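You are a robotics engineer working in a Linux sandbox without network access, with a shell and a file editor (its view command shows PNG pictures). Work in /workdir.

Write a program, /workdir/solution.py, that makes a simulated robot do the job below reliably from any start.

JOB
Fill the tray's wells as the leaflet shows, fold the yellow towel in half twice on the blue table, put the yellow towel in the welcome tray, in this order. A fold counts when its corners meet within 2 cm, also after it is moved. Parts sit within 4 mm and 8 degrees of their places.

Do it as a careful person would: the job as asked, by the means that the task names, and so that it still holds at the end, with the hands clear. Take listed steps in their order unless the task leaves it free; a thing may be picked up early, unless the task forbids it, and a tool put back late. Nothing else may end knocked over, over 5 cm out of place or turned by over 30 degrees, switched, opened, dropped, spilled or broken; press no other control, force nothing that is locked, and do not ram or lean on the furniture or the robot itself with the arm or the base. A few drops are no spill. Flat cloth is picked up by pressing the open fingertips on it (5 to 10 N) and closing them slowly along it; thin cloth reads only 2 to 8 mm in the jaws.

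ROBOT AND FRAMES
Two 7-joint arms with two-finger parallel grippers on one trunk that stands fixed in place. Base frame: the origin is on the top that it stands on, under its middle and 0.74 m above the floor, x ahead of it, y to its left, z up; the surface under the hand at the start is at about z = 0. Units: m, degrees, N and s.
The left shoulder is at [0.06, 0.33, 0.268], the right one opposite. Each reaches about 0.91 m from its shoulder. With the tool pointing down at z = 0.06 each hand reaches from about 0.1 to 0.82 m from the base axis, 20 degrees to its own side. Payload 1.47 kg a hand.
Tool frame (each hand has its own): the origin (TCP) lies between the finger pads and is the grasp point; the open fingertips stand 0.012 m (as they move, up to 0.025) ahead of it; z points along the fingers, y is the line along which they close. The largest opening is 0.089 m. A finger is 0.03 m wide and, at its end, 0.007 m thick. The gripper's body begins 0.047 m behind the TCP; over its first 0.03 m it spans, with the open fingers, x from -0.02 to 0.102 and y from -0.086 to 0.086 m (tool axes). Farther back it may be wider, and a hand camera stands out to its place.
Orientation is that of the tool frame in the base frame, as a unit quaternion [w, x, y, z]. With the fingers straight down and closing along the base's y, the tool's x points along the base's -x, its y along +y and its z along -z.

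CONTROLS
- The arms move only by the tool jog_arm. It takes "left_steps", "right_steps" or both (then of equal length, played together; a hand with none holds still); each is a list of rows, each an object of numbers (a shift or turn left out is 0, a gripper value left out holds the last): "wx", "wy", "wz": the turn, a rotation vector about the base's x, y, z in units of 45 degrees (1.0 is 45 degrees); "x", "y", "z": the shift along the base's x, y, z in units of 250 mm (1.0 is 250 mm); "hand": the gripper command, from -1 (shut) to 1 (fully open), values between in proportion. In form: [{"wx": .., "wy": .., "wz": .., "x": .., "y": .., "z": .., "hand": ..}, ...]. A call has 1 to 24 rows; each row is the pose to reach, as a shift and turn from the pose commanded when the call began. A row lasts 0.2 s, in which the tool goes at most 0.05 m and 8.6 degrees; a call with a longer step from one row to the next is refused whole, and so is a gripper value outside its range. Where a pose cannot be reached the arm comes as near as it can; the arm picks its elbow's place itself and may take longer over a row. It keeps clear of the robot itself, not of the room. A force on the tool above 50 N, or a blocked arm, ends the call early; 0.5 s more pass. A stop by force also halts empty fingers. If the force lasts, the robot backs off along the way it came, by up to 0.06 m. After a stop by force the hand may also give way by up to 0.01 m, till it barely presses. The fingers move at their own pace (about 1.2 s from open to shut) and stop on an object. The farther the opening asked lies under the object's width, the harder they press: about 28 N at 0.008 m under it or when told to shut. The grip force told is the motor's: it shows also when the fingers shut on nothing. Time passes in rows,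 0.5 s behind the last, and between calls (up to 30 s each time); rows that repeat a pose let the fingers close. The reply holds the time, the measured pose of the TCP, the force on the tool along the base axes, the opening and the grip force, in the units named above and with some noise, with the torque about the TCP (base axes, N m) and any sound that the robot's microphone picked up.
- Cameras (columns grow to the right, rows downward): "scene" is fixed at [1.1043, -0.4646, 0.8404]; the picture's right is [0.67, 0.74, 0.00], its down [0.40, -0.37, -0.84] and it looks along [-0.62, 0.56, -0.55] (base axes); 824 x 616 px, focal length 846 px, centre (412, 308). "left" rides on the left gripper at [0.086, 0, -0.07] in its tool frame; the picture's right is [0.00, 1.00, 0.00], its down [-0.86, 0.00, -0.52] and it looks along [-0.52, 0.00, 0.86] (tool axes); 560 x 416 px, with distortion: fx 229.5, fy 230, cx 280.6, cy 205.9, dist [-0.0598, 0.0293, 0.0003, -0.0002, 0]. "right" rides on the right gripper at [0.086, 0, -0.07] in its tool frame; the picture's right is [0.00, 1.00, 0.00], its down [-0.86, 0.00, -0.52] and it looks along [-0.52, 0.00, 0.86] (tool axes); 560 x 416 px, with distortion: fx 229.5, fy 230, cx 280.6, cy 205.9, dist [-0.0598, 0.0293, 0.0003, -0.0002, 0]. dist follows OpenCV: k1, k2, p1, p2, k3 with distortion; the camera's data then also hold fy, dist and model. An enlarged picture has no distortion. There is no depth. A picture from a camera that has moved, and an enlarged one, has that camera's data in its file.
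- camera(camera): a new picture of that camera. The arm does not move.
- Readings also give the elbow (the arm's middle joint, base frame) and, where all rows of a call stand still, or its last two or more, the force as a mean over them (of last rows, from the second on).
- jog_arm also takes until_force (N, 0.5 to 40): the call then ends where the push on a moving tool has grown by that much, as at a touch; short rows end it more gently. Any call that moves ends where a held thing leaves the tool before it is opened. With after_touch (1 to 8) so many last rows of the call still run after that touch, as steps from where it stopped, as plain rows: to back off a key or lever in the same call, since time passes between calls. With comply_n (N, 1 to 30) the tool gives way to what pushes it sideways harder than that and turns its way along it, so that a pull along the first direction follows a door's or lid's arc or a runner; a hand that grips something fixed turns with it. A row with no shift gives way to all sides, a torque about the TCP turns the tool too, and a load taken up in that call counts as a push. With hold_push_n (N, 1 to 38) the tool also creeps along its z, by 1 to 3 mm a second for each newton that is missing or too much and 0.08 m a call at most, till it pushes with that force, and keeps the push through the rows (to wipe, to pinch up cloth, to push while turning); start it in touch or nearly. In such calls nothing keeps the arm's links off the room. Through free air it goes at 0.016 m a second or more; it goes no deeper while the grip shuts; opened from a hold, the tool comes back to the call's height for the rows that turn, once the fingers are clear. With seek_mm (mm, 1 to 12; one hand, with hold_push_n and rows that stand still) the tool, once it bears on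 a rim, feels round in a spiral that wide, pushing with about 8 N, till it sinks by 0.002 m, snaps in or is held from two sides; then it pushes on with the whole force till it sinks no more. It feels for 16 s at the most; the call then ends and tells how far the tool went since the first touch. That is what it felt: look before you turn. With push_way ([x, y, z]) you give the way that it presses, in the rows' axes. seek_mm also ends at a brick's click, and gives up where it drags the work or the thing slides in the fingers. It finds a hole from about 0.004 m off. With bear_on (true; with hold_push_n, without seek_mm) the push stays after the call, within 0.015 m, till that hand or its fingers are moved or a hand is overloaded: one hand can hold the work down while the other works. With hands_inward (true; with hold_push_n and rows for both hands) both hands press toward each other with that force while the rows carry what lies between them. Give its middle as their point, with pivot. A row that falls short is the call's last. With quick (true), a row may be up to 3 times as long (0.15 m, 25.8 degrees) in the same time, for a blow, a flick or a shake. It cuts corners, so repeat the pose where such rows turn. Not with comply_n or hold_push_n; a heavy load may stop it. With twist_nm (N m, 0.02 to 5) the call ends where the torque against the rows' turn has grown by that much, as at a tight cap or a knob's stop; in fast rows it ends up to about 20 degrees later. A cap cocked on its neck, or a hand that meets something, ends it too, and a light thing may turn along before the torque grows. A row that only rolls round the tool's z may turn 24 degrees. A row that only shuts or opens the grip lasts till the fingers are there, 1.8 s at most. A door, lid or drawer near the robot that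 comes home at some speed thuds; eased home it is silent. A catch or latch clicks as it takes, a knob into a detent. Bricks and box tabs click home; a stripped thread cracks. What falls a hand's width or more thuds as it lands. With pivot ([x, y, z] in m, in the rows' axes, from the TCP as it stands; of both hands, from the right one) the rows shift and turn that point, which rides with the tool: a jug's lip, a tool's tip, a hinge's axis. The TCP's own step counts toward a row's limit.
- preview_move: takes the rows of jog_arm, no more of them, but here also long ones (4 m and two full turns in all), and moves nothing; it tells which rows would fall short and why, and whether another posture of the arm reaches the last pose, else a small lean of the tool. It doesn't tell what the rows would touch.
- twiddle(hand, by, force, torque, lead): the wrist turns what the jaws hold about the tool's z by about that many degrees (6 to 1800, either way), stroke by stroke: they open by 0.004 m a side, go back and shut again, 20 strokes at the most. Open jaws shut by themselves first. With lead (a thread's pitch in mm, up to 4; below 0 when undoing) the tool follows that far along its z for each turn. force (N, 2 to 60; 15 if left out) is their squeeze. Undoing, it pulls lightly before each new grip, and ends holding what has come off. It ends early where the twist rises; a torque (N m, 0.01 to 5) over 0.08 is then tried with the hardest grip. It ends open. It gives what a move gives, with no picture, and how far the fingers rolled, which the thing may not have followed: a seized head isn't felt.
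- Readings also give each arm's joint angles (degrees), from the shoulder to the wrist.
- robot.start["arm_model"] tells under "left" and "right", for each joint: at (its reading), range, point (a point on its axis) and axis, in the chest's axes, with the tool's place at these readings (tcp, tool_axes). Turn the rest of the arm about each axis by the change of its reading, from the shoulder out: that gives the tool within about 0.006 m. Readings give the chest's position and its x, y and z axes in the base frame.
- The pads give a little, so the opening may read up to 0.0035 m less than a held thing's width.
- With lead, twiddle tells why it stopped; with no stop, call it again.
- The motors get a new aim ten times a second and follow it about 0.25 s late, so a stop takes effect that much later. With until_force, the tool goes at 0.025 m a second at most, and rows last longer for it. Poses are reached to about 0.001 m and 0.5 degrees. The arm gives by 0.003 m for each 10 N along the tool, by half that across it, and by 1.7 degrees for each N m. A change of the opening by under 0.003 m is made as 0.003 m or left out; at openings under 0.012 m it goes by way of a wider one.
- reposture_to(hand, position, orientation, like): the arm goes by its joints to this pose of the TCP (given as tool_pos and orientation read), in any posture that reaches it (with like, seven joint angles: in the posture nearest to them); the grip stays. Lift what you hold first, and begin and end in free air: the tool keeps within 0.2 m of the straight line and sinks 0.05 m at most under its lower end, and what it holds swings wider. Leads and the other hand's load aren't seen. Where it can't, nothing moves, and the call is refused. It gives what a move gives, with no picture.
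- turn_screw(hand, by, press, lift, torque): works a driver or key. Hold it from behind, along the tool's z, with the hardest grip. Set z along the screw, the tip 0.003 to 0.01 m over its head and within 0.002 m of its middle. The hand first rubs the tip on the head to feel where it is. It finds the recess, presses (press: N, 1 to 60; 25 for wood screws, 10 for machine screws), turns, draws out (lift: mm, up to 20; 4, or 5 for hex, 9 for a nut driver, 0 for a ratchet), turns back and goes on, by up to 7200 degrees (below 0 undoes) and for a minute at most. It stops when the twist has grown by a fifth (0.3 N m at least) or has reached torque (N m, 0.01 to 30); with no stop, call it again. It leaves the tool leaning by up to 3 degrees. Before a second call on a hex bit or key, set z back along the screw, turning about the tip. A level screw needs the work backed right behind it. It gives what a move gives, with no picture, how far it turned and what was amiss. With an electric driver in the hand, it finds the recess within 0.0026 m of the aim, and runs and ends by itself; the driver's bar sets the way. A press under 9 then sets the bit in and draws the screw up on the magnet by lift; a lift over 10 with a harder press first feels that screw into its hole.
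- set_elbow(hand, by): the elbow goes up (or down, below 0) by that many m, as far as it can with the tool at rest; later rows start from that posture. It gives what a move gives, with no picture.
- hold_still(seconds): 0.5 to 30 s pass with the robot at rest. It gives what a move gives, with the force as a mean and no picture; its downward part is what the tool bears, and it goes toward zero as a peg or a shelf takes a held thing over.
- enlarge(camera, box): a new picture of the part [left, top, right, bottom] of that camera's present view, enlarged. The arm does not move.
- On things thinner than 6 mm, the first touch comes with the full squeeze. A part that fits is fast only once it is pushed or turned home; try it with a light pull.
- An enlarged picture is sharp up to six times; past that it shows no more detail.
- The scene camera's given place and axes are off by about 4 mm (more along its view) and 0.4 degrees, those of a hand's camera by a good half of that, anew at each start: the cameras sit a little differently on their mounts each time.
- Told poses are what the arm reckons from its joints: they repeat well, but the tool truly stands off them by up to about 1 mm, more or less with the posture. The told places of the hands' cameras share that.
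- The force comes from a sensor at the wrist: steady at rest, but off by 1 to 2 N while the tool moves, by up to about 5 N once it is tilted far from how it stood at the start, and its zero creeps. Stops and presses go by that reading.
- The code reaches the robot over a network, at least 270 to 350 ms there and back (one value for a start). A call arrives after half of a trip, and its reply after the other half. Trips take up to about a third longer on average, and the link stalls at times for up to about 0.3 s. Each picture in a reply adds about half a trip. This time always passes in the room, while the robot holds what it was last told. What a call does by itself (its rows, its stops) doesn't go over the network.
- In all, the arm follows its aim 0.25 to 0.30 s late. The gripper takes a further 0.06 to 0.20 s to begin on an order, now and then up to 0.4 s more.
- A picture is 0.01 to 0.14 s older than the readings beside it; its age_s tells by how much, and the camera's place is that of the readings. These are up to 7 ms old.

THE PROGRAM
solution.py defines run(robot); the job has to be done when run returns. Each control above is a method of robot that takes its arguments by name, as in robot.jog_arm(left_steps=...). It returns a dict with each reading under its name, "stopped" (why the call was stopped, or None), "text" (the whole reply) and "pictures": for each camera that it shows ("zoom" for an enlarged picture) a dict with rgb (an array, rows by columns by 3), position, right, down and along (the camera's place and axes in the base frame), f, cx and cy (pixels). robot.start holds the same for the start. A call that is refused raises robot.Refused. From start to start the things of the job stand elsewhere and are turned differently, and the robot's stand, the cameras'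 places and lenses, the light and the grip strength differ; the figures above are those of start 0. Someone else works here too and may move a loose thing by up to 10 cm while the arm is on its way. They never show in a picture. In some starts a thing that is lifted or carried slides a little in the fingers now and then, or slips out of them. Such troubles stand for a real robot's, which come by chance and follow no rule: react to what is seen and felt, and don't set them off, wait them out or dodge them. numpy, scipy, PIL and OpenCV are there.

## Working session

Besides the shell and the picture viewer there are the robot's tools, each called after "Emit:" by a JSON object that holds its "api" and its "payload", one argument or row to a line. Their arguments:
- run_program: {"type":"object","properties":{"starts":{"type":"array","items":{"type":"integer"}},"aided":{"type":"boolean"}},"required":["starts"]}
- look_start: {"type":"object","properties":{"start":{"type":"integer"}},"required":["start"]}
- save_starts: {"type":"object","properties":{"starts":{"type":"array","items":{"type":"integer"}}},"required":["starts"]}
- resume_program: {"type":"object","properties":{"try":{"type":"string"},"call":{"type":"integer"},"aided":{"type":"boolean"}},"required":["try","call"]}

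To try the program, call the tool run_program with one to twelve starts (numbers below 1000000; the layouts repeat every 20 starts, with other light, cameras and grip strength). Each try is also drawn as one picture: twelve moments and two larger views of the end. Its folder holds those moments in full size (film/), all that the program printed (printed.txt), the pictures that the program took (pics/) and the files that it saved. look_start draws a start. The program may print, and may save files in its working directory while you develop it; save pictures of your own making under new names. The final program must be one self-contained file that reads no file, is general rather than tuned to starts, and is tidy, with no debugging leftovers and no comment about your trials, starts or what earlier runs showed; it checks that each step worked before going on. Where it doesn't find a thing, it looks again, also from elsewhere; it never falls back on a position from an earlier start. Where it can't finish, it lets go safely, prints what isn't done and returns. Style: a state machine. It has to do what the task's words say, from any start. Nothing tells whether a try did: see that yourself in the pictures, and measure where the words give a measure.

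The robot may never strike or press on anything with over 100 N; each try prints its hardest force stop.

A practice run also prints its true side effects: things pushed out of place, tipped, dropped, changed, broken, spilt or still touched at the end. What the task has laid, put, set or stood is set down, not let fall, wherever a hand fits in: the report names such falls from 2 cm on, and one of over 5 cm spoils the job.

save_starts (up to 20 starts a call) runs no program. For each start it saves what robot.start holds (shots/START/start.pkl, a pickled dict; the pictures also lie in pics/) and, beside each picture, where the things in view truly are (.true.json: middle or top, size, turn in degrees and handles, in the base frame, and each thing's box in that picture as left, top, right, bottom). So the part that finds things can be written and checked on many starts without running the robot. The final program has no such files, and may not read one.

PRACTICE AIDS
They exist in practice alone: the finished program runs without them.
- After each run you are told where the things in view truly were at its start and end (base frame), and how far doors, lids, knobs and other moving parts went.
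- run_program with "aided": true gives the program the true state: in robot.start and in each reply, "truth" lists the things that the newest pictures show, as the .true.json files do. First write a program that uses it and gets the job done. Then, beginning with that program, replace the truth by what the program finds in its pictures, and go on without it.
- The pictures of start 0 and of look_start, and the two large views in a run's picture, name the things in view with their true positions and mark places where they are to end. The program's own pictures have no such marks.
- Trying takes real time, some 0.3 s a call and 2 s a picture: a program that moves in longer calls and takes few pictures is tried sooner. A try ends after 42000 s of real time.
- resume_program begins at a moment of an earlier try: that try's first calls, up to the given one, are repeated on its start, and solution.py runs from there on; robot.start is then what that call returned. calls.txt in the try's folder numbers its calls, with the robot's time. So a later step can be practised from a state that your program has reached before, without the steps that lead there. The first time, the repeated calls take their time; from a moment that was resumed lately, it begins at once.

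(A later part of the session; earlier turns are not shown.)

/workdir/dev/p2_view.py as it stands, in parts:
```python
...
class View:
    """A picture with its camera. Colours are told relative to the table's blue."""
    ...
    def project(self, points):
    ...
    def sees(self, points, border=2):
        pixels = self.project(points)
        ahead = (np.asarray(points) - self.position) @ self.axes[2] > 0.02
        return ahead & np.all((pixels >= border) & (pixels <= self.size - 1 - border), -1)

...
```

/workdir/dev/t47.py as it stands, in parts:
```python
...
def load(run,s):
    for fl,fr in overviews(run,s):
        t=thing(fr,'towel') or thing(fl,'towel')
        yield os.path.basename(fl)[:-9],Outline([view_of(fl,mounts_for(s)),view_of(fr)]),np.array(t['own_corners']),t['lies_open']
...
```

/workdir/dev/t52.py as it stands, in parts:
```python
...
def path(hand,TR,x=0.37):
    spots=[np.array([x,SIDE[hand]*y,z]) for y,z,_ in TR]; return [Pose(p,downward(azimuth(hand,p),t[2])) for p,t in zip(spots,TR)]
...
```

View /workdir/view/a.jpg

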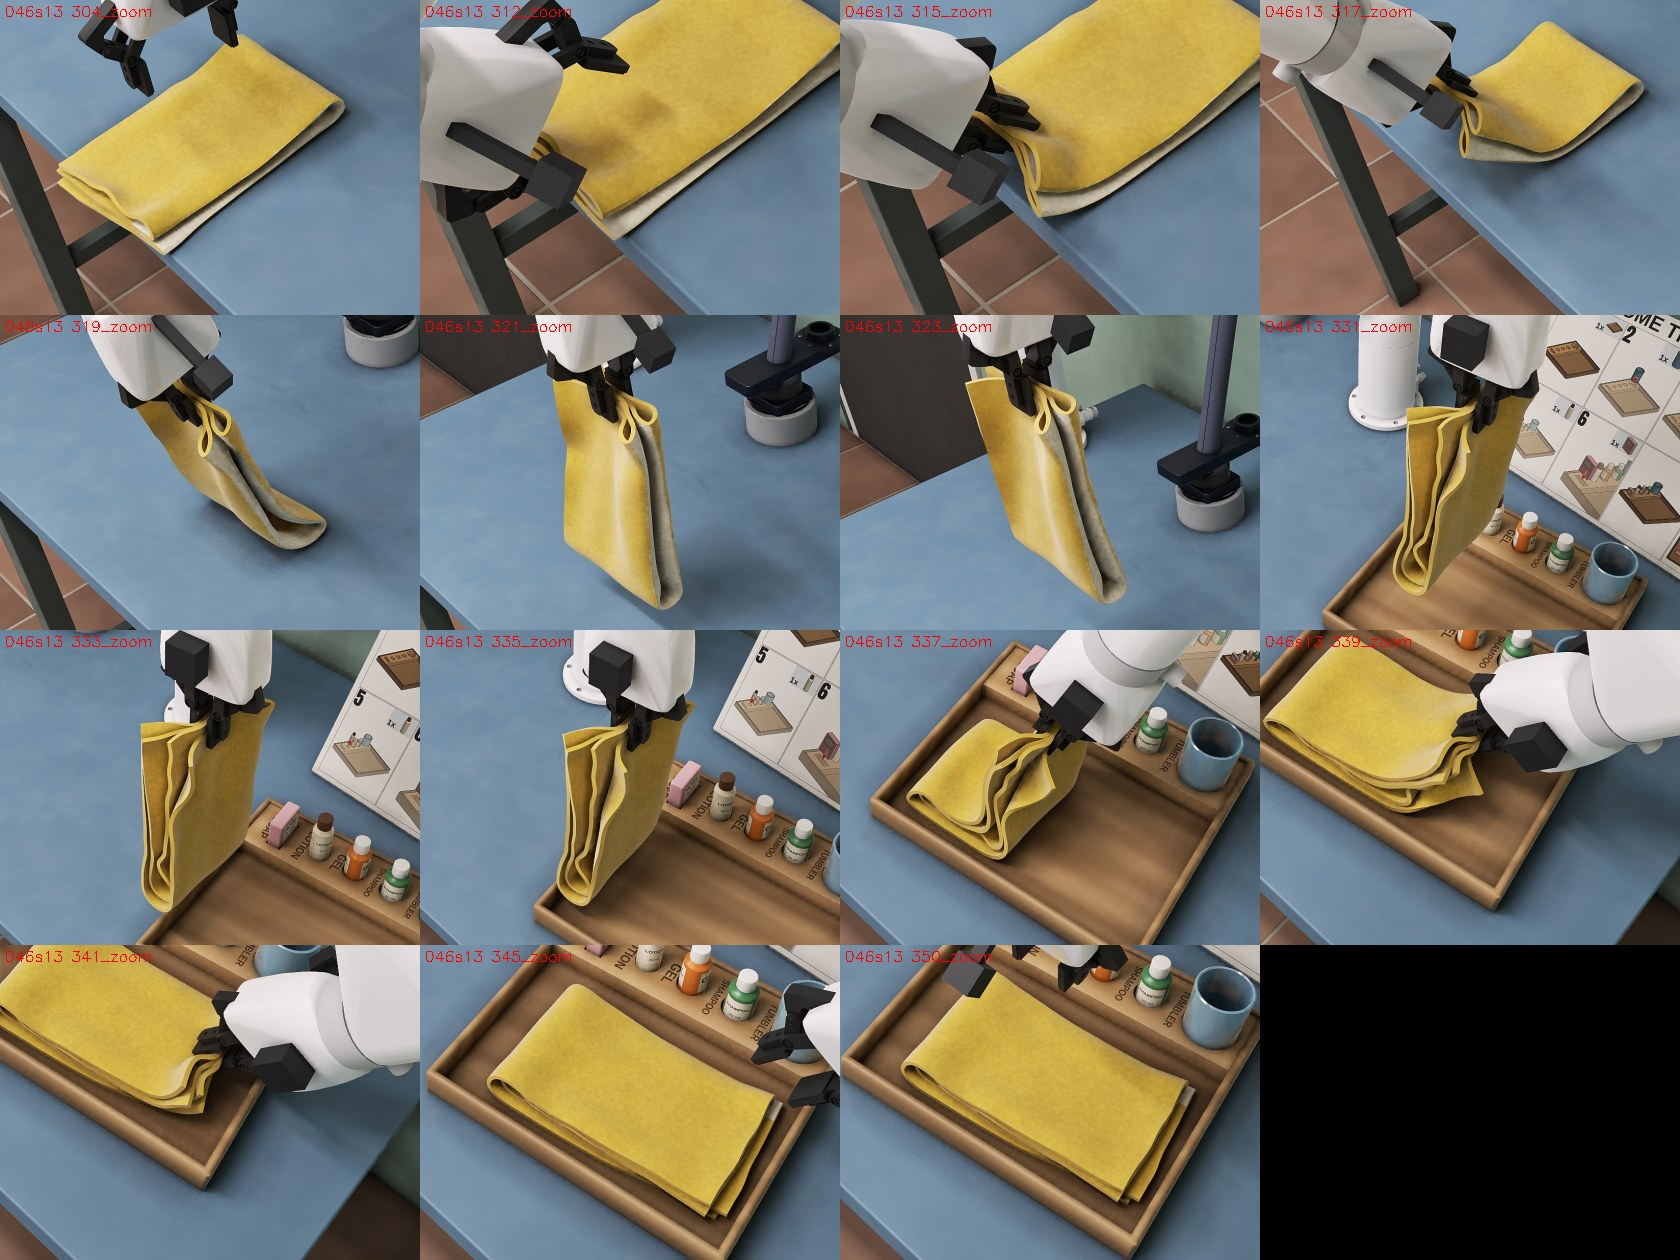

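```bash
cd /workdir; ls -la --time-style=full-iso runs/046_start13 | head -20; ls -la --time-style=full-iso runs/046_start13/pics | sed -n '4,5p;$p'; cat dev/p5_outline.py
```

```text
total 1472
drwxr-xr-x  4 agent agent    4096 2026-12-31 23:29:16.258509883 +0000 .
drwxr-xr-x 95 agent agent    4096 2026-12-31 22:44:17.846396068 +0000 ..
-rw-r--r--  1 agent agent    6128 1970-01-01 00:00:00.000000000 +0000 calls.txt
drwxr-xr-x  2 agent agent    4096 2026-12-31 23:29:16.246509882 +0000 film
-rw-r--r--  1 agent agent 1465671 1970-01-01 00:00:00.000000000 +0000 film.png
-rw-r--r--  1 agent agent    6207 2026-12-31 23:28:13.253615927 +0000 log.txt
drwxr-xr-x  2 agent agent    4096 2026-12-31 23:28:13.250507225 +0000 pics
-rw-r--r--  1 agent agent    1111 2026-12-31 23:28:13.253615927 +0000 printed.txt
-rw-r--r--  1 agent agent      65 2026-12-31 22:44:17.852080513 +0000 solution.py
-rw-r--r-- 1 agent agent    198 1970-01-01 00:00:00.000000000 +0000 289_zoom.json
-rw-r--r-- 1 agent agent 279698 1970-01-01 00:00:00.000000000 +0000 289_zoom.png
-rw-r--r-- 1 agent agent   1523 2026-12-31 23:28:13.253615927 +0000 350_zoom.true.json
from p4_plan import *
#<
# ----------------------------------------------------------------------------
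# The towel's outline
# ----------------------------------------------------------------------------

TOWEL_LENGTH, TOWEL_WIDTH = 0.495, 0.3     # roughly; the folds go by what is measured
STRIPE_WIDTH = 0.042                       # the most that shows of its white stripe
WHOLE_TABLE = Grid((0.3, 0.22), (0.56, 1.42), 0.0015)
SPACING = 0.002                            # between the points of an outline

# index: its place in the outline; sides: the two edges' directions away from it; quality: 1 for a crisp right angle
Corner = namedtuple("Corner", "p index sides quality")


def left_of(v):
    return np.stack([-v[..., 1], v[..., 0]], -1)


def fit_line(points):
    """A point of the best line through the points, its direction (first to last) and how far they stray."""
    middle = points.mean(0)
    _, spread, axes = np.linalg.svd(points - middle, full_matrices=False)
    return middle, axes[0] * np.sign(axes[0] @ (points[-1] - points[0]) + 1e-12), spread[1] / np.sqrt(len(points))


def cloth_in(view, grid, spots):
    """For each spot of a grid, whether a hand's camera shows the towel there, and whether it sees the spot at all."""
    gripper = cv2.morphologyEx((view.colour("black") > 0.5).astype(np.uint8), cv2.MORPH_OPEN, disc(2))
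    gripper = cv2.dilate(gripper, disc(5)).astype(np.float32)
    gripper[-45:] = 1
    seen = view.sees(spots) & (view.sample(gripper, spots) < 0.5)
    yellow, stripe = (view.sample(view.colour(name), spots) * seen for name in ("yellow", "stripe"))
    beside_yellow = ndimage.distance_transform_edt(yellow < 0.5) * grid.cell < STRIPE_WIDTH
    return np.maximum(yellow, stripe * beside_yellow * (spots[..., 0] < TABLE_FRONT - 0.005)), seen


class Outline:
    """The towel as it lies on a level plane: its mask, its outline (anticlockwise) and the corners in that."""

    def __init__(self, views, grid=WHOLE_TABLE, level=0.004):
        self.grid = grid
        spots = grid.points(level)
        cloth, nearest = np.ones(grid.shape), np.full(grid.shape, np.inf)
        self.contrast = np.zeros(grid.shape)     # how sharply the lightness changes, per metre
        for view in views:
            shown, seen = cloth_in(view, grid, spots)
            cloth = np.where(seen, np.minimum(cloth, shown), cloth)
            distance = np.where(seen, np.linalg.norm(spots - view.position, axis=2), np.inf)
            contrast = ndimage.gaussian_gradient_magnitude(view.sample(view.tones, spots)[..., 2], 1.2) / grid.cell
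            self.contrast, nearest = np.where(distance < nearest, contrast, self.contrast), np.minimum(distance, nearest)
        self.known = np.isfinite(nearest)
        mask = ((cloth > 0.5) & self.known).astype(np.uint8)
        mask = cv2.morphologyEx(cv2.morphologyEx(mask, cv2.MORPH_CLOSE, disc(2)), cv2.MORPH_OPEN, np.ones((3, 3), np.uint8))
        self.mask = ndimage.binary_fill_holes(largest_blob(mask))
        self.area = self.mask.sum() * grid.cell ** 2
        self.points, self.real, self.corners = np.zeros((0, 2)), np.zeros(0, bool), []
        if self.area > 0.002:
            self.trace(ndimage.binary_erosion(self.known, iterations=3))

    def trace(self, known):
        contour = max(cv2.findContours(self.mask.astype(np.uint8), cv2.RETR_EXTERNAL, cv2.CHAIN_APPROX_NONE)[0], key=len)
        ring = self.grid.to_xy(ndimage.gaussian_filter1d(contour[::-1, 0].astype(float), 1.0, axis=0, mode="wrap"))
        way = np.concatenate([[0.0], np.cumsum(np.linalg.norm(np.diff(ring, axis=0, append=ring[:1]), axis=1))])
        marks = np.arange(0.0, way[-1], SPACING)
        self.points = np.stack([np.interp(marks, way, np.append(column, column[0])) for column in ring.T], 1)
        self.real = self.grid.read(known, self.points) > 0.5
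        ahead, behind = np.roll(self.points, -9, 0) - self.points, self.points - np.roll(self.points, 9, 0)
        self.bends = np.degrees(np.arctan2((left_of(behind) * ahead).sum(1), (behind * ahead).sum(1)))
        peaks = (self.bends > 40) & (self.bends == ndimage.maximum_filter1d(self.bends, 19, mode="wrap"))
        for index in np.flatnonzero(peaks):
            if self.real.take(range(index - 10, index + 11), mode="wrap").all():
                self.corners.append(self.corner_at(index))

    def corner_at(self, index):
        lines = []
        for sign in (-1, 1):
            some = (index + sign * np.arange(3, 19)) % len(self.points)
            lines.append(fit_line(self.points[some[self.real[some]]]))
        (a, u, stray_a), (b, v, stray_b) = lines
        tip = self.points[index]
        if abs(left_of(u) @ v) < 0.3:
            return Corner(tip, index, (u, v), 0.0)
        crossing = a + u * (left_of(v) @ (b - a)) / (left_of(v) @ u)
        blunt = np.linalg.norm(crossing - tip)
        quality = (band(np.degrees(np.arccos(u @ v)), 76.0, 104.0, 22.0) * ramp(blunt, 0.012, 0.005)
                   * ramp(max(stray_a, stray_b), 0.0025, 0.001))
        return Corner(crossing if blunt < 0.008 else tip, index, (u, v), float(quality))

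    @property
    def middle(self):
        return self.grid.to_xy(np.mean(np.nonzero(self.mask), 1)[::-1])

    def between(self, first, second):
        """The indices of the outline from one corner on to another."""
        return (first.index + np.arange((second.index - first.index) % len(self.points) + 1)) % len(self.points)

    def is_hem(self, first, second):
        """Whether the outline runs smoothly and nearly straight from one corner on to the other."""
        run = self.between(first, second)
        chord = np.linalg.norm(second.p - first.p)
        return len(run) > 40 and len(run) * SPACING < 1.08 * chord and np.abs(self.bends[run[12:-12]]).max() < 25

    def waviness(self, first, second):
        """How far the outline from one corner on to the other strays from a smooth bow."""
        along = unit(second.p - first.p)
        points = self.points[self.between(first, second)][4:-4]
        way, aside = points @ along, points @ left_of(along)
        return float(np.abs(aside - np.polyval(np.polyfit(way, aside, 2), way)).max())

    def edge_share(self, first, second):
        """For how much of the way between two places an edge shows: the outline, or a hem that lies on top."""
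        chord = second - first
        offsets = np.arange(-0.045, 0.0451, 0.0015)
        spots = np.linspace(first, second, 90)[:, None] + offsets[:, None] * left_of(unit(chord))
        on_outline = np.abs(np.gradient(self.grid.read(self.mask, spots), axis=1)) > 0.1
        evidence = np.maximum(on_outline, ramp(self.grid.read(self.contrast, spots), 6.0, 12.0))
        near_chord = np.where(np.abs(offsets) < 0.016, 0.0, -np.inf)
        best = near_chord
        for row in evidence:
            best = ndimage.maximum_filter1d(best, 3) + row
        return float((best + near_chord).max() / len(evidence))

    def corner_near(self, xy, reach):
        near = [corner for corner in self.corners if np.linalg.norm(corner.p - xy) < reach]
        return min(near, key=lambda corner: np.linalg.norm(corner.p - xy) - 0.02 * corner.quality, default=None)

    def farthest(self, way):
        return self.points[(self.points @ way).argmax()]

    def tips(self):
        """The places where the towel juts out, those first that look most like one of its own corners."""
        def merit(corner):
            inside = corner.p + np.array(list(itertools.product(np.arange(0.008, 0.045, 0.004), repeat=2))) @ corner.sides
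            return corner.quality - 0.01 * np.percentile(self.grid.read(self.contrast, inside), 90)

        return ([corner.p for corner in sorted(self.corners, key=merit, reverse=True)]
                + [self.farthest(way) for way in direction(np.arange(0.0, 360.0, 45.0)).T])

    def edge_toward(self, xy, way):
        """Where a fingertip that comes in against this direction toward the place first meets the outline."""
        offsets = self.points[self.real] - xy
        offsets = offsets[(np.abs(offsets @ left_of(way)) < 0.016) & (np.abs(offsets @ way) < 0.03)]
        return xy + (offsets @ way).max() * way if len(offsets) else xy

    def covers(self, xy):
        return self.grid.read(self.mask, xy) > 0.5

    def fills(self, box):
        """Whether the towel lies in this rectangle, as far as it was seen."""
        ring = np.array([place for place in itertools.product(np.linspace(-1.0, 1.0, 7), repeat=2) if max(map(abs, place)) == 1.0])
        agreed = []
        for margin in (-0.02, 0.02):
            spots = box.middle + ring * (np.array([box.length, box.width]) / 2 + margin) @ [box.along, left_of(box.along)]
            agreed.extend((self.covers(spots) == (margin < 0.0))[self.grid.read(self.known, spots) > 0.5])
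        return len(agreed) > 0 and np.mean(agreed) > 0.85

    def pillars(self):
        """Upright cylinders that cover the towel as a heap."""
        depth = ndimage.distance_transform_edt(self.mask)[::12, ::12] * self.grid.cell
        xy = self.grid.points(0.0)[::12, ::12][depth > 0.015]
        tops = np.minimum(0.012 + depth[depth > 0.015], 0.065)
        return np.column_stack([xy[:, :2], np.full(len(xy), 0.012), tops])

    def pinch_spot(self, tip, along, opening):
        """The place nearest to a tip where both fingertips, closing along this direction, stand on cloth."""
        across = left_of(along)
        feet = np.array([side * (opening / 2 + out) * along + width * across
                         for side in (-1, 1) for out in (0.0, 0.0095) for width in (-0.018, 0.0, 0.018)])
        spots = Grid(tip, (0.16, 0.16), 0.002, heading(along)).points(0.0)[..., :2].reshape(-1, 2)
        costs = np.linalg.norm(spots - tip, axis=1) + 0.012 * (~self.covers(spots[:, None] + feet)).sum(1)
        return spots[costs.argmin()]


def around(xy, size=0.24):
    return Grid(xy, (size, size), 0.001)


def long_hems(outline, slack):
    """The long hems that show at the towel's front, the best first, as (left end, right end, whether it lies flat and free).

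    Their ends may be nearer together by `slack` than those of a straight hem.
    """
    options = []
    for left, right in itertools.permutations(outline.corners, 2):
        span, along = np.linalg.norm(left.p - right.p), unit(left.p - right.p)
        in_front = ((left.p - outline.points) @ left_of(along)).max()
        crisp = max(left.quality * (-left.sides[0] @ along > 0.9), right.quality * (right.sides[1] @ along > 0.9))
        if not -slack < span - TOWEL_LENGTH < 0.045 or along[1] < 0.5 or in_front > 0.15 or crisp < 0.5:
            continue
        free = span > TOWEL_LENGTH - 0.045 and outline.is_hem(right, left)
        if free or outline.edge_share(left.p, right.p) > 0.9:
            merit = free + left.quality + right.quality - 20.0 * abs(span - TOWEL_LENGTH)
            options.append((merit, left.p, right.p, free and min(left.quality, right.quality) > 0.4))
    return [option[1:] for option in sorted(options, key=lambda option: -option[0])]


class Rectangle(namedtuple("Rectangle", "middle along length width fill")):
    """The box round an outline, and the share of it that is cloth."""

    def corner(self, lengthwise, sideways):
        return self.middle + self.length / 2 * lengthwise + self.width / 2 * sideways

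    def measures(self, length, width):
        return -0.02 < self.length - length < 0.035 and -0.015 < self.width - width < 0.032 and self.fill > 0.85


def rectangle_of(outline):
    if not len(outline.points):
        return Rectangle(np.zeros(2), direction(90.0), 0.0, 0.0, 0.0)
    (x, y), (a, b), angle = cv2.minAreaRect(outline.points.astype(np.float32) * 1000)
    along = direction(wrap(angle + 90.0 * (b > a) - 90.0, 180.0) + 90.0)
    return Rectangle(np.array([x, y]) / 1000, along, max(a, b) / 1000, min(a, b) / 1000, outline.area * 1e6 / (a * b))
```

```bash
cd /workdir; python3 - <<'EOF'
import json,sys,cv2,numpy as np
sys.path.insert(0,'dev')
from p2_view import *
for t in json.load(open('runs/046_start13/pics/303_scene.true.json')):
    if 'table' in t['name']: print(t)
ims=[]
for n in ('307_left','310_left'):
    d=json.load(open(f'runs/046_start13/pics/{n}.json')); im=cv2.imread(f'runs/046_start13/pics/{n}.png'); d['rgb']=im[...,::-1].copy(); v=View(d)
    im=cv2.resize(im,None,fx=1.5,fy=1.5,interpolation=cv2.INTER_CUBIC)
    for x,c in ((0.51,(0,0,255)),(0.52,(0,255,0))):
        for y in np.arange(-0.2,0.5,0.02):
            p=v.project(np.array([x,y,0.]))
            if v.sees(np.array([x,y,0.])): cv2.circle(im,tuple(((p+0.5)*1.5-0.5).round().astype(int).tolist()),1,c,-1)
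    ims.append(im)
cv2.imwrite('view/a.jpg',np.hstack(ims),[1,92])
EOF
cat dev/t45.py; cat dev/mock.py
```

```text
{'name': 'blue table', 'top': [0.17, 0.3, 0.0], 'size': [1.34, 0.68], 'yaw': 90.0}
from mock import *
import sys,io,contextlib
import p7_towel
p7_towel.TUNE.update(eval('dict(%s)'%sys.argv[1]))
for n in (eval(sys.argv[2]) if len(sys.argv)>2 else range(20)):
    m,job=mock(n); T=job.towel; c=T.centre; out=[]
    m.rect=(standing([0.375,c,0],90),np.array([0.25,0.078]),0.006); st=State.CHECK_STRIP; buf=io.StringIO()
    with contextlib.redirect_stdout(buf):
      for k in range(10):
        m.log=[]; nxt=job.step(st); out.append(st.name[:2]+st.name[6:8]+':'+''.join(m.log).replace('j',''))
        if st is State.SECOND_FOLD and nxt is State.CHECK_PACKET: m.rect=(standing([0.375,c+0.125,0],90),np.array([0.129,0.082]),0.012)
        if st is State.SLIDE and nxt is State.CHECK_PACKET: m.rect=(standing(at(T.packet.middle,0),0),np.array([0.129,0.082]),0.012)
        st=nxt
        if st in(State.DONE,State.VIEW_TOWEL): break
    print(n,(m.tray.p[:2]*100).round().astype(int),round(heading(m.tray.R[:,0])),' '.join(out[1:]),st.name,m.minz,[l for l in buf.getvalue().split('\n') if l[:4].isupper()])
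"""kinematic mock robot with synthetic pictures of a flat rectangle"""
from t31 import *
class Mock:
    class Refused(Exception): pass
    def __init__(s,n):
        s.start=pickle.load(open(f'/workdir/shots/{n}/start.pkl','rb')); s.state={k:v for k,v in s.start.items() if k!='pictures'}
        s.b=Body(s); s.q={h:s.b.joints(h) for h in HANDS}; s.o=dict.fromkeys(HANDS,0.089); s.rect=None; s.tray=tray_of(n); s.log=[]; s.minz=[]; s.held=0.006; s.sync()
    def pose(s,h):
        _,_,p,R=s.b.arms[h].forward(s.q[h][None]); return Pose(p[0],R[0])
    def sync(s,stopped=None):
        for h in HANDS:
            P=s.pose(h); x,y,z,w=Rotation.from_matrix(P.R).as_quat()
            s.state={**s.state,h+'_tool_pos':P.p.tolist(),h+'_orientation':[w,x,y,z],h+'_joint angles':s.q[h].tolist(),h+'_opening':max(s.o[h],s.held),'stopped':stopped,'text':'','pictures':{}}
        return s.state
    def jog_arm(s,**k):
        stopped=None
        for h in HANDS:
            rows=k.get(h+'_steps')
            if not rows: continue
            if len(rows)>24: raise s.Refused('rows')
            P=last=s.pose(h)
            for r in rows:
                T=Pose(P.p+0.25*np.array([r.get(c,0) for c in 'xyz']),turn(45*np.array([r.get('w'+c,0) for c in 'xyz']))@P.R)
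                if np.linalg.norm(T.p-last.p)>0.05 or np.linalg.norm(turn_between(T.R,last.R))>8.6: raise s.Refused('step')
                last=T
                if 'until_force' in k and (T.p[2]<0.03 or T.p[1]*SIDE[h]>0.2 and T.p[2]>0.3): stopped='as was asked'; break
                s.q[h]=s.b.arms[h].solve(s.q[h][None],T,3)[0][0]
                if 'hand' in r: s.o[h]=(r['hand']+1)/2*0.089
        s.log.append('j'); return s.sync(stopped)
    def preview_move(s,**k): return {'text':'ok'}
    def hold_still(s,**k): return s.sync()
    def reposture_to(s,hand,position,orientation,like):
        q=np.linspace(s.q[hand],like,17); s.minz.append(round(float(s.b.arms[hand].forward(q)[2][:,2].min()),2)); s.q[hand]=np.array(like); s.log.append('R'); return s.sync()
    def camera(s,camera):
        pic=dict(s.start['pictures'][camera]); P=s.pose(camera); A=np.array([[0,1,0],[-0.857,0,-0.515],[-0.515,0,0.857]])@P.R.T
        pic.update(position=placed(P,CAMERA_IN_TOOL),right=A[0],down=A[1],along=A[2]); v=View(pic)
        px=np.stack(np.meshgrid(np.arange(560),np.arange(416)),-1); im=np.zeros((416,560,3),np.uint8); im[:]=(108,131,151)
        w=v.on_level(px,0.024); l=(w-s.tray.p)@s.tray.R; im[(np.abs(l[...,:2])<TRAY_HALF).all(-1)]=(150,110,65)
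        if s.rect:
            pose,half,z=s.rect; l=(v.on_level(px,z)-pose.p)@pose.R; im[(np.abs(l[...,:2])<half).all(-1)]=(220,190,60)
        return {**s.sync(),'pictures':{camera:{**pic,'rgb':im}}}
def mock(n):
    m=Mock(n); job=Job(m,m.start); job.body.state=m.state; job.scene.tray=m.tray; job.scene.seated=list(PARTS); job.stage=job.towel
    for h in HANDS: job.scene.mounts[h]=np.zeros(6)
    return m,job
```

View /workdir/view/a.jpg

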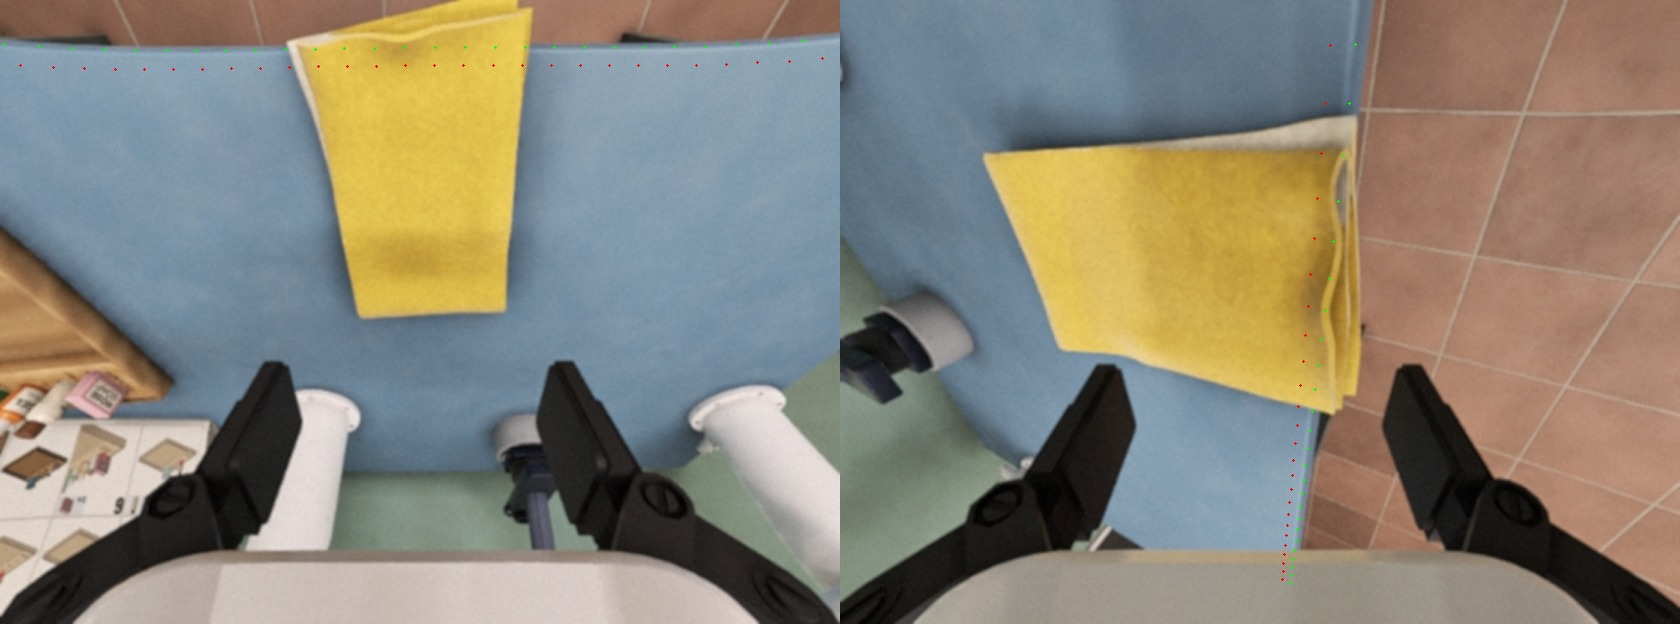

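```bash
cd /workdir; cat dev/p2_view.py; grep -n "TABLE_FRONT" dev/p*.py | cut -c1-170
```

```text
from p1_motion import *
#<
# ----------------------------------------------------------------------------
# Pictures
# ----------------------------------------------------------------------------

CAMERA_IN_TOOL = np.array([0.086, 0.0, -0.07])


class Grid:
    """A raster on a level plane: columns along u, rows along v (u turned left)."""

    def __init__(self, middle, size, cell, angle=0.0):
        self.cell = cell
        self.axes = np.array([direction(angle), direction(angle + 90.0)])
        self.shape = (int(size[1] / cell) + 1, int(size[0] / cell) + 1)
        self.origin = np.asarray(middle, float)[:2] - (np.array(self.shape[::-1]) - 1) * cell / 2 @ self.axes

    def to_xy(self, cells):
        return self.origin + np.asarray(cells, float) * self.cell @ self.axes

    def to_cell(self, xy):
        return (np.asarray(xy, float)[..., :2] - self.origin) @ self.axes.T / self.cell

    def points(self, z):
        xy = self.to_xy(np.stack(np.meshgrid(np.arange(self.shape[1]), np.arange(self.shape[0])), -1))
        return np.dstack([xy, np.full(self.shape, z)])

    def read(self, raster, xy):
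        cells = self.to_cell(xy)
        return ndimage.map_coordinates(raster.astype(np.float32), [cells[..., 1], cells[..., 0]], order=1)


class View:
    """A picture with its camera. Colours are told relative to the table's blue."""

    def __init__(self, picture, mount=None, usual_table_colour=(108.0, 131.0, 151.0)):
        self.told_position = np.array(picture["position"], float)
        told = np.array([picture["right"], picture["down"], picture["along"]], float)
        self.told_axes = Rotation.from_matrix(told).as_matrix()
        self.focal = np.array([picture["f"], picture.get("fy", picture["f"])])
        self.centre = np.array([picture["cx"], picture["cy"]])
        self.dist = picture.get("dist")
        self.remount(np.zeros(6) if mount is None else mount)
        self.rgb = cv2.GaussianBlur(picture["rgb"].astype(np.float32), (0, 0), 0.7) + 4.0
        self.size = np.array(self.rgb.shape[1::-1])
        self.table_colour = self.find_table_colour(usual_table_colour)
        self.shades = (self.rgb / self.table_colour.mean()).astype(np.float32)
        red, green, blue = np.moveaxis(np.log(self.rgb / self.table_colour), 2, 0)
        # warmth, greenness and lightness; all three are 0 on the table
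        self.tones = np.dstack([red - blue, green - (red + blue) / 2, (red + green + blue) / 3]).astype(np.float32)
        self.likeness = {}

    def colour(self, *names):
        """For each pixel, how well it fits any of these colours."""
        if names not in self.likeness:
            self.likeness[names] = np.max([COLOURS[name](*np.moveaxis(self.tones, 2, 0)) for name in names], 0)
        return self.likeness[names]

    def remount(self, mount):
        """Corrects the told camera place by a shift (m) and a turn (degrees) in its own axes."""
        self.position = self.told_position + mount[:3] @ self.told_axes
        self.axes = turn(mount[3:]) @ self.told_axes

    def find_table_colour(self, usual):
        spots = Grid((0.25, 0.25), (0.5, 1.2), 0.008).points(0.0).reshape(-1, 3)
        colours = self.sample(self.rgb, spots[self.sees(spots)])
        colours = colours[(colours[:, 2] > 1.1 * colours[:, 0]) & (colours[:, 2] > 50)]
        return np.median(colours, 0) if len(colours) > 20 else np.array(usual)

    def project(self, points):
        local = (np.asarray(points, float) - self.position) @ self.axes.T
        plane = local[..., :2] / np.maximum(local[..., 2:], 1e-3)
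        if self.dist is not None:
            k1, k2, p1, p2, k3 = self.dist
            x, y = plane[..., 0], plane[..., 1]
            r = np.minimum(x * x + y * y, 4.0)
            plane = np.stack([x * k + 2 * p1 * x * y + p2 * (r + 2 * x * x),
                              y * k + p1 * (r + 2 * y * y) + 2 * p2 * x * y], -1)
        return plane * self.focal + self.centre - 0.5

    def rays(self, pixels):
        plane = (np.asarray(pixels, float) + 0.5 - self.centre) / self.focal
        if self.dist is not None:
            plane = cv2.undistortPoints(plane.reshape(-1, 1, 2), np.eye(3), np.array(self.dist, float)).reshape(plane.shape)
        return np.concatenate([plane, np.ones(plane.shape[:-1] + (1,))], -1) @ self.axes

    def on_level(self, pixels, z):
        rays = self.rays(pixels)
        return self.position + rays * ((z - self.position[2]) / np.minimum(rays[..., 2:], -1e-3))

    def sees(self, points, border=2):
        pixels = self.project(points)
        ahead = (np.asarray(points) - self.position) @ self.axes[2] > 0.02
        return ahead & np.all((pixels >= border) & (pixels <= self.size - 1 - border), -1)

    @staticmethod
    def read(image, pixels):
        flat = np.clip(pixels, -1e4, 1e4).astype(np.float32).reshape(-1, 2)
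        padded = np.zeros((-(-max(len(flat), 1) // 1024) * 1024, 2), np.float32)
        padded[:len(flat)] = flat
        values = cv2.remap(image, padded.reshape(-1, 1024, 2), None, cv2.INTER_LINEAR, borderMode=cv2.BORDER_REPLICATE)
        return values.reshape(len(padded), -1)[:len(flat)].reshape(pixels.shape[:-1] + image.shape[2:])

    def sample(self, image, points):
        return self.read(image, self.project(points))


def ramp(values, zero, one):
    return np.clip((values - zero) / (one - zero), 0.0, 1.0)


def band(values, low, high, soft):
    return ramp(values, low - soft, low) * ramp(values, high + soft, high)


# How well a pixel's warmth w, greenness g and lightness l fit each colour, from 0 to 1.
COLOURS = {
    "blue": lambda w, g, l: ramp(w, 0.3, 0.2) * band(g - 0.3 * np.minimum(w, 0) + 0.05 * np.maximum(l, 0), 0.052, 0.2, 0.025),
    "hollow": lambda w, g, l: COLOURS["blue"](w, g, l) * ramp(l, 0.2, -0.1),
    "green": lambda w, g, l: ramp(g, 0.18, 0.27) * ramp(w, 0.75, 0.6),
    "orange": lambda w, g, l: ramp(w, 1.15, 1.35) * ramp(g, 0.18, 0.11),
    "pink": lambda w, g, l: ramp(g, -0.075, -0.115) * band(w, 0.38, 0.68, 0.12),
    "brown": lambda w, g, l: ramp(g, 0.0, -0.04) * band(w, 0.85, 1.3, 0.2) * ramp(l, 0.2, 0.0),
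    "label": lambda w, g, l: band(g, -0.07, 0.03, 0.04) * band(w, 0.33, 0.6, 0.12),
    "white": lambda w, g, l: COLOURS["label"](w, g, l) * ramp(l, -0.5, 0.0),
    "oak": lambda w, g, l: band(w, 0.75, 1.6, 0.15) * band(g, -0.01, 0.11, 0.04),
    "yellow": lambda w, g, l: ramp(w, 0.6, 0.8) * ramp(g - 0.07 * w, 0.04, 0.08),
    "stripe": lambda w, g, l: band(w, 0.27, 0.7, 0.08) * band(g, -0.06, 0.2, 0.03) * ramp(l, -0.45, -0.25),
    "black": lambda w, g, l: ramp(l, -0.8, -1.0) * band(w, 0.1, 0.7, 0.1),
}


def disc(radius):
    return cv2.getStructuringElement(cv2.MORPH_ELLIPSE, (2 * int(radius) + 1,) * 2)


def largest_blob(mask):
    count, labels, stats, _ = cv2.connectedComponentsWithStats(mask.astype(np.uint8))
    if count < 2:
        return np.zeros(mask.shape, bool)
    return labels == 1 + np.argmax(stats[1:, cv2.CC_STAT_AREA])
dev/p1_motion.py:23:TABLE_FRONT = 0.51
dev/p1_motion.py:201:    table = np.maximum(z, x - TABLE_FRONT)
dev/p5_outline.py:35:    return np.maximum(yellow, stripe * beside_yellow * (spots[..., 0] < TABLE_FRONT - 0.005)), seen
dev/p7_towel.py:426:        ready = abs(self.packet.corner(self.packet.along, 0.0)[0] - TABLE_FRONT - OVERHANG) < 0.008 and self.packet.along[0] > 0.99
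dev/p7_towel.py:432:        goal = np.array([TABLE_FRONT + OVERHANG - packet.length / 2, self.centre + 0.17])
dev/p7_towel.py:474:        anchor, options = np.array([TABLE_FRONT, self.packet.corner(self.packet.along, 0.0)[1]]), []
```

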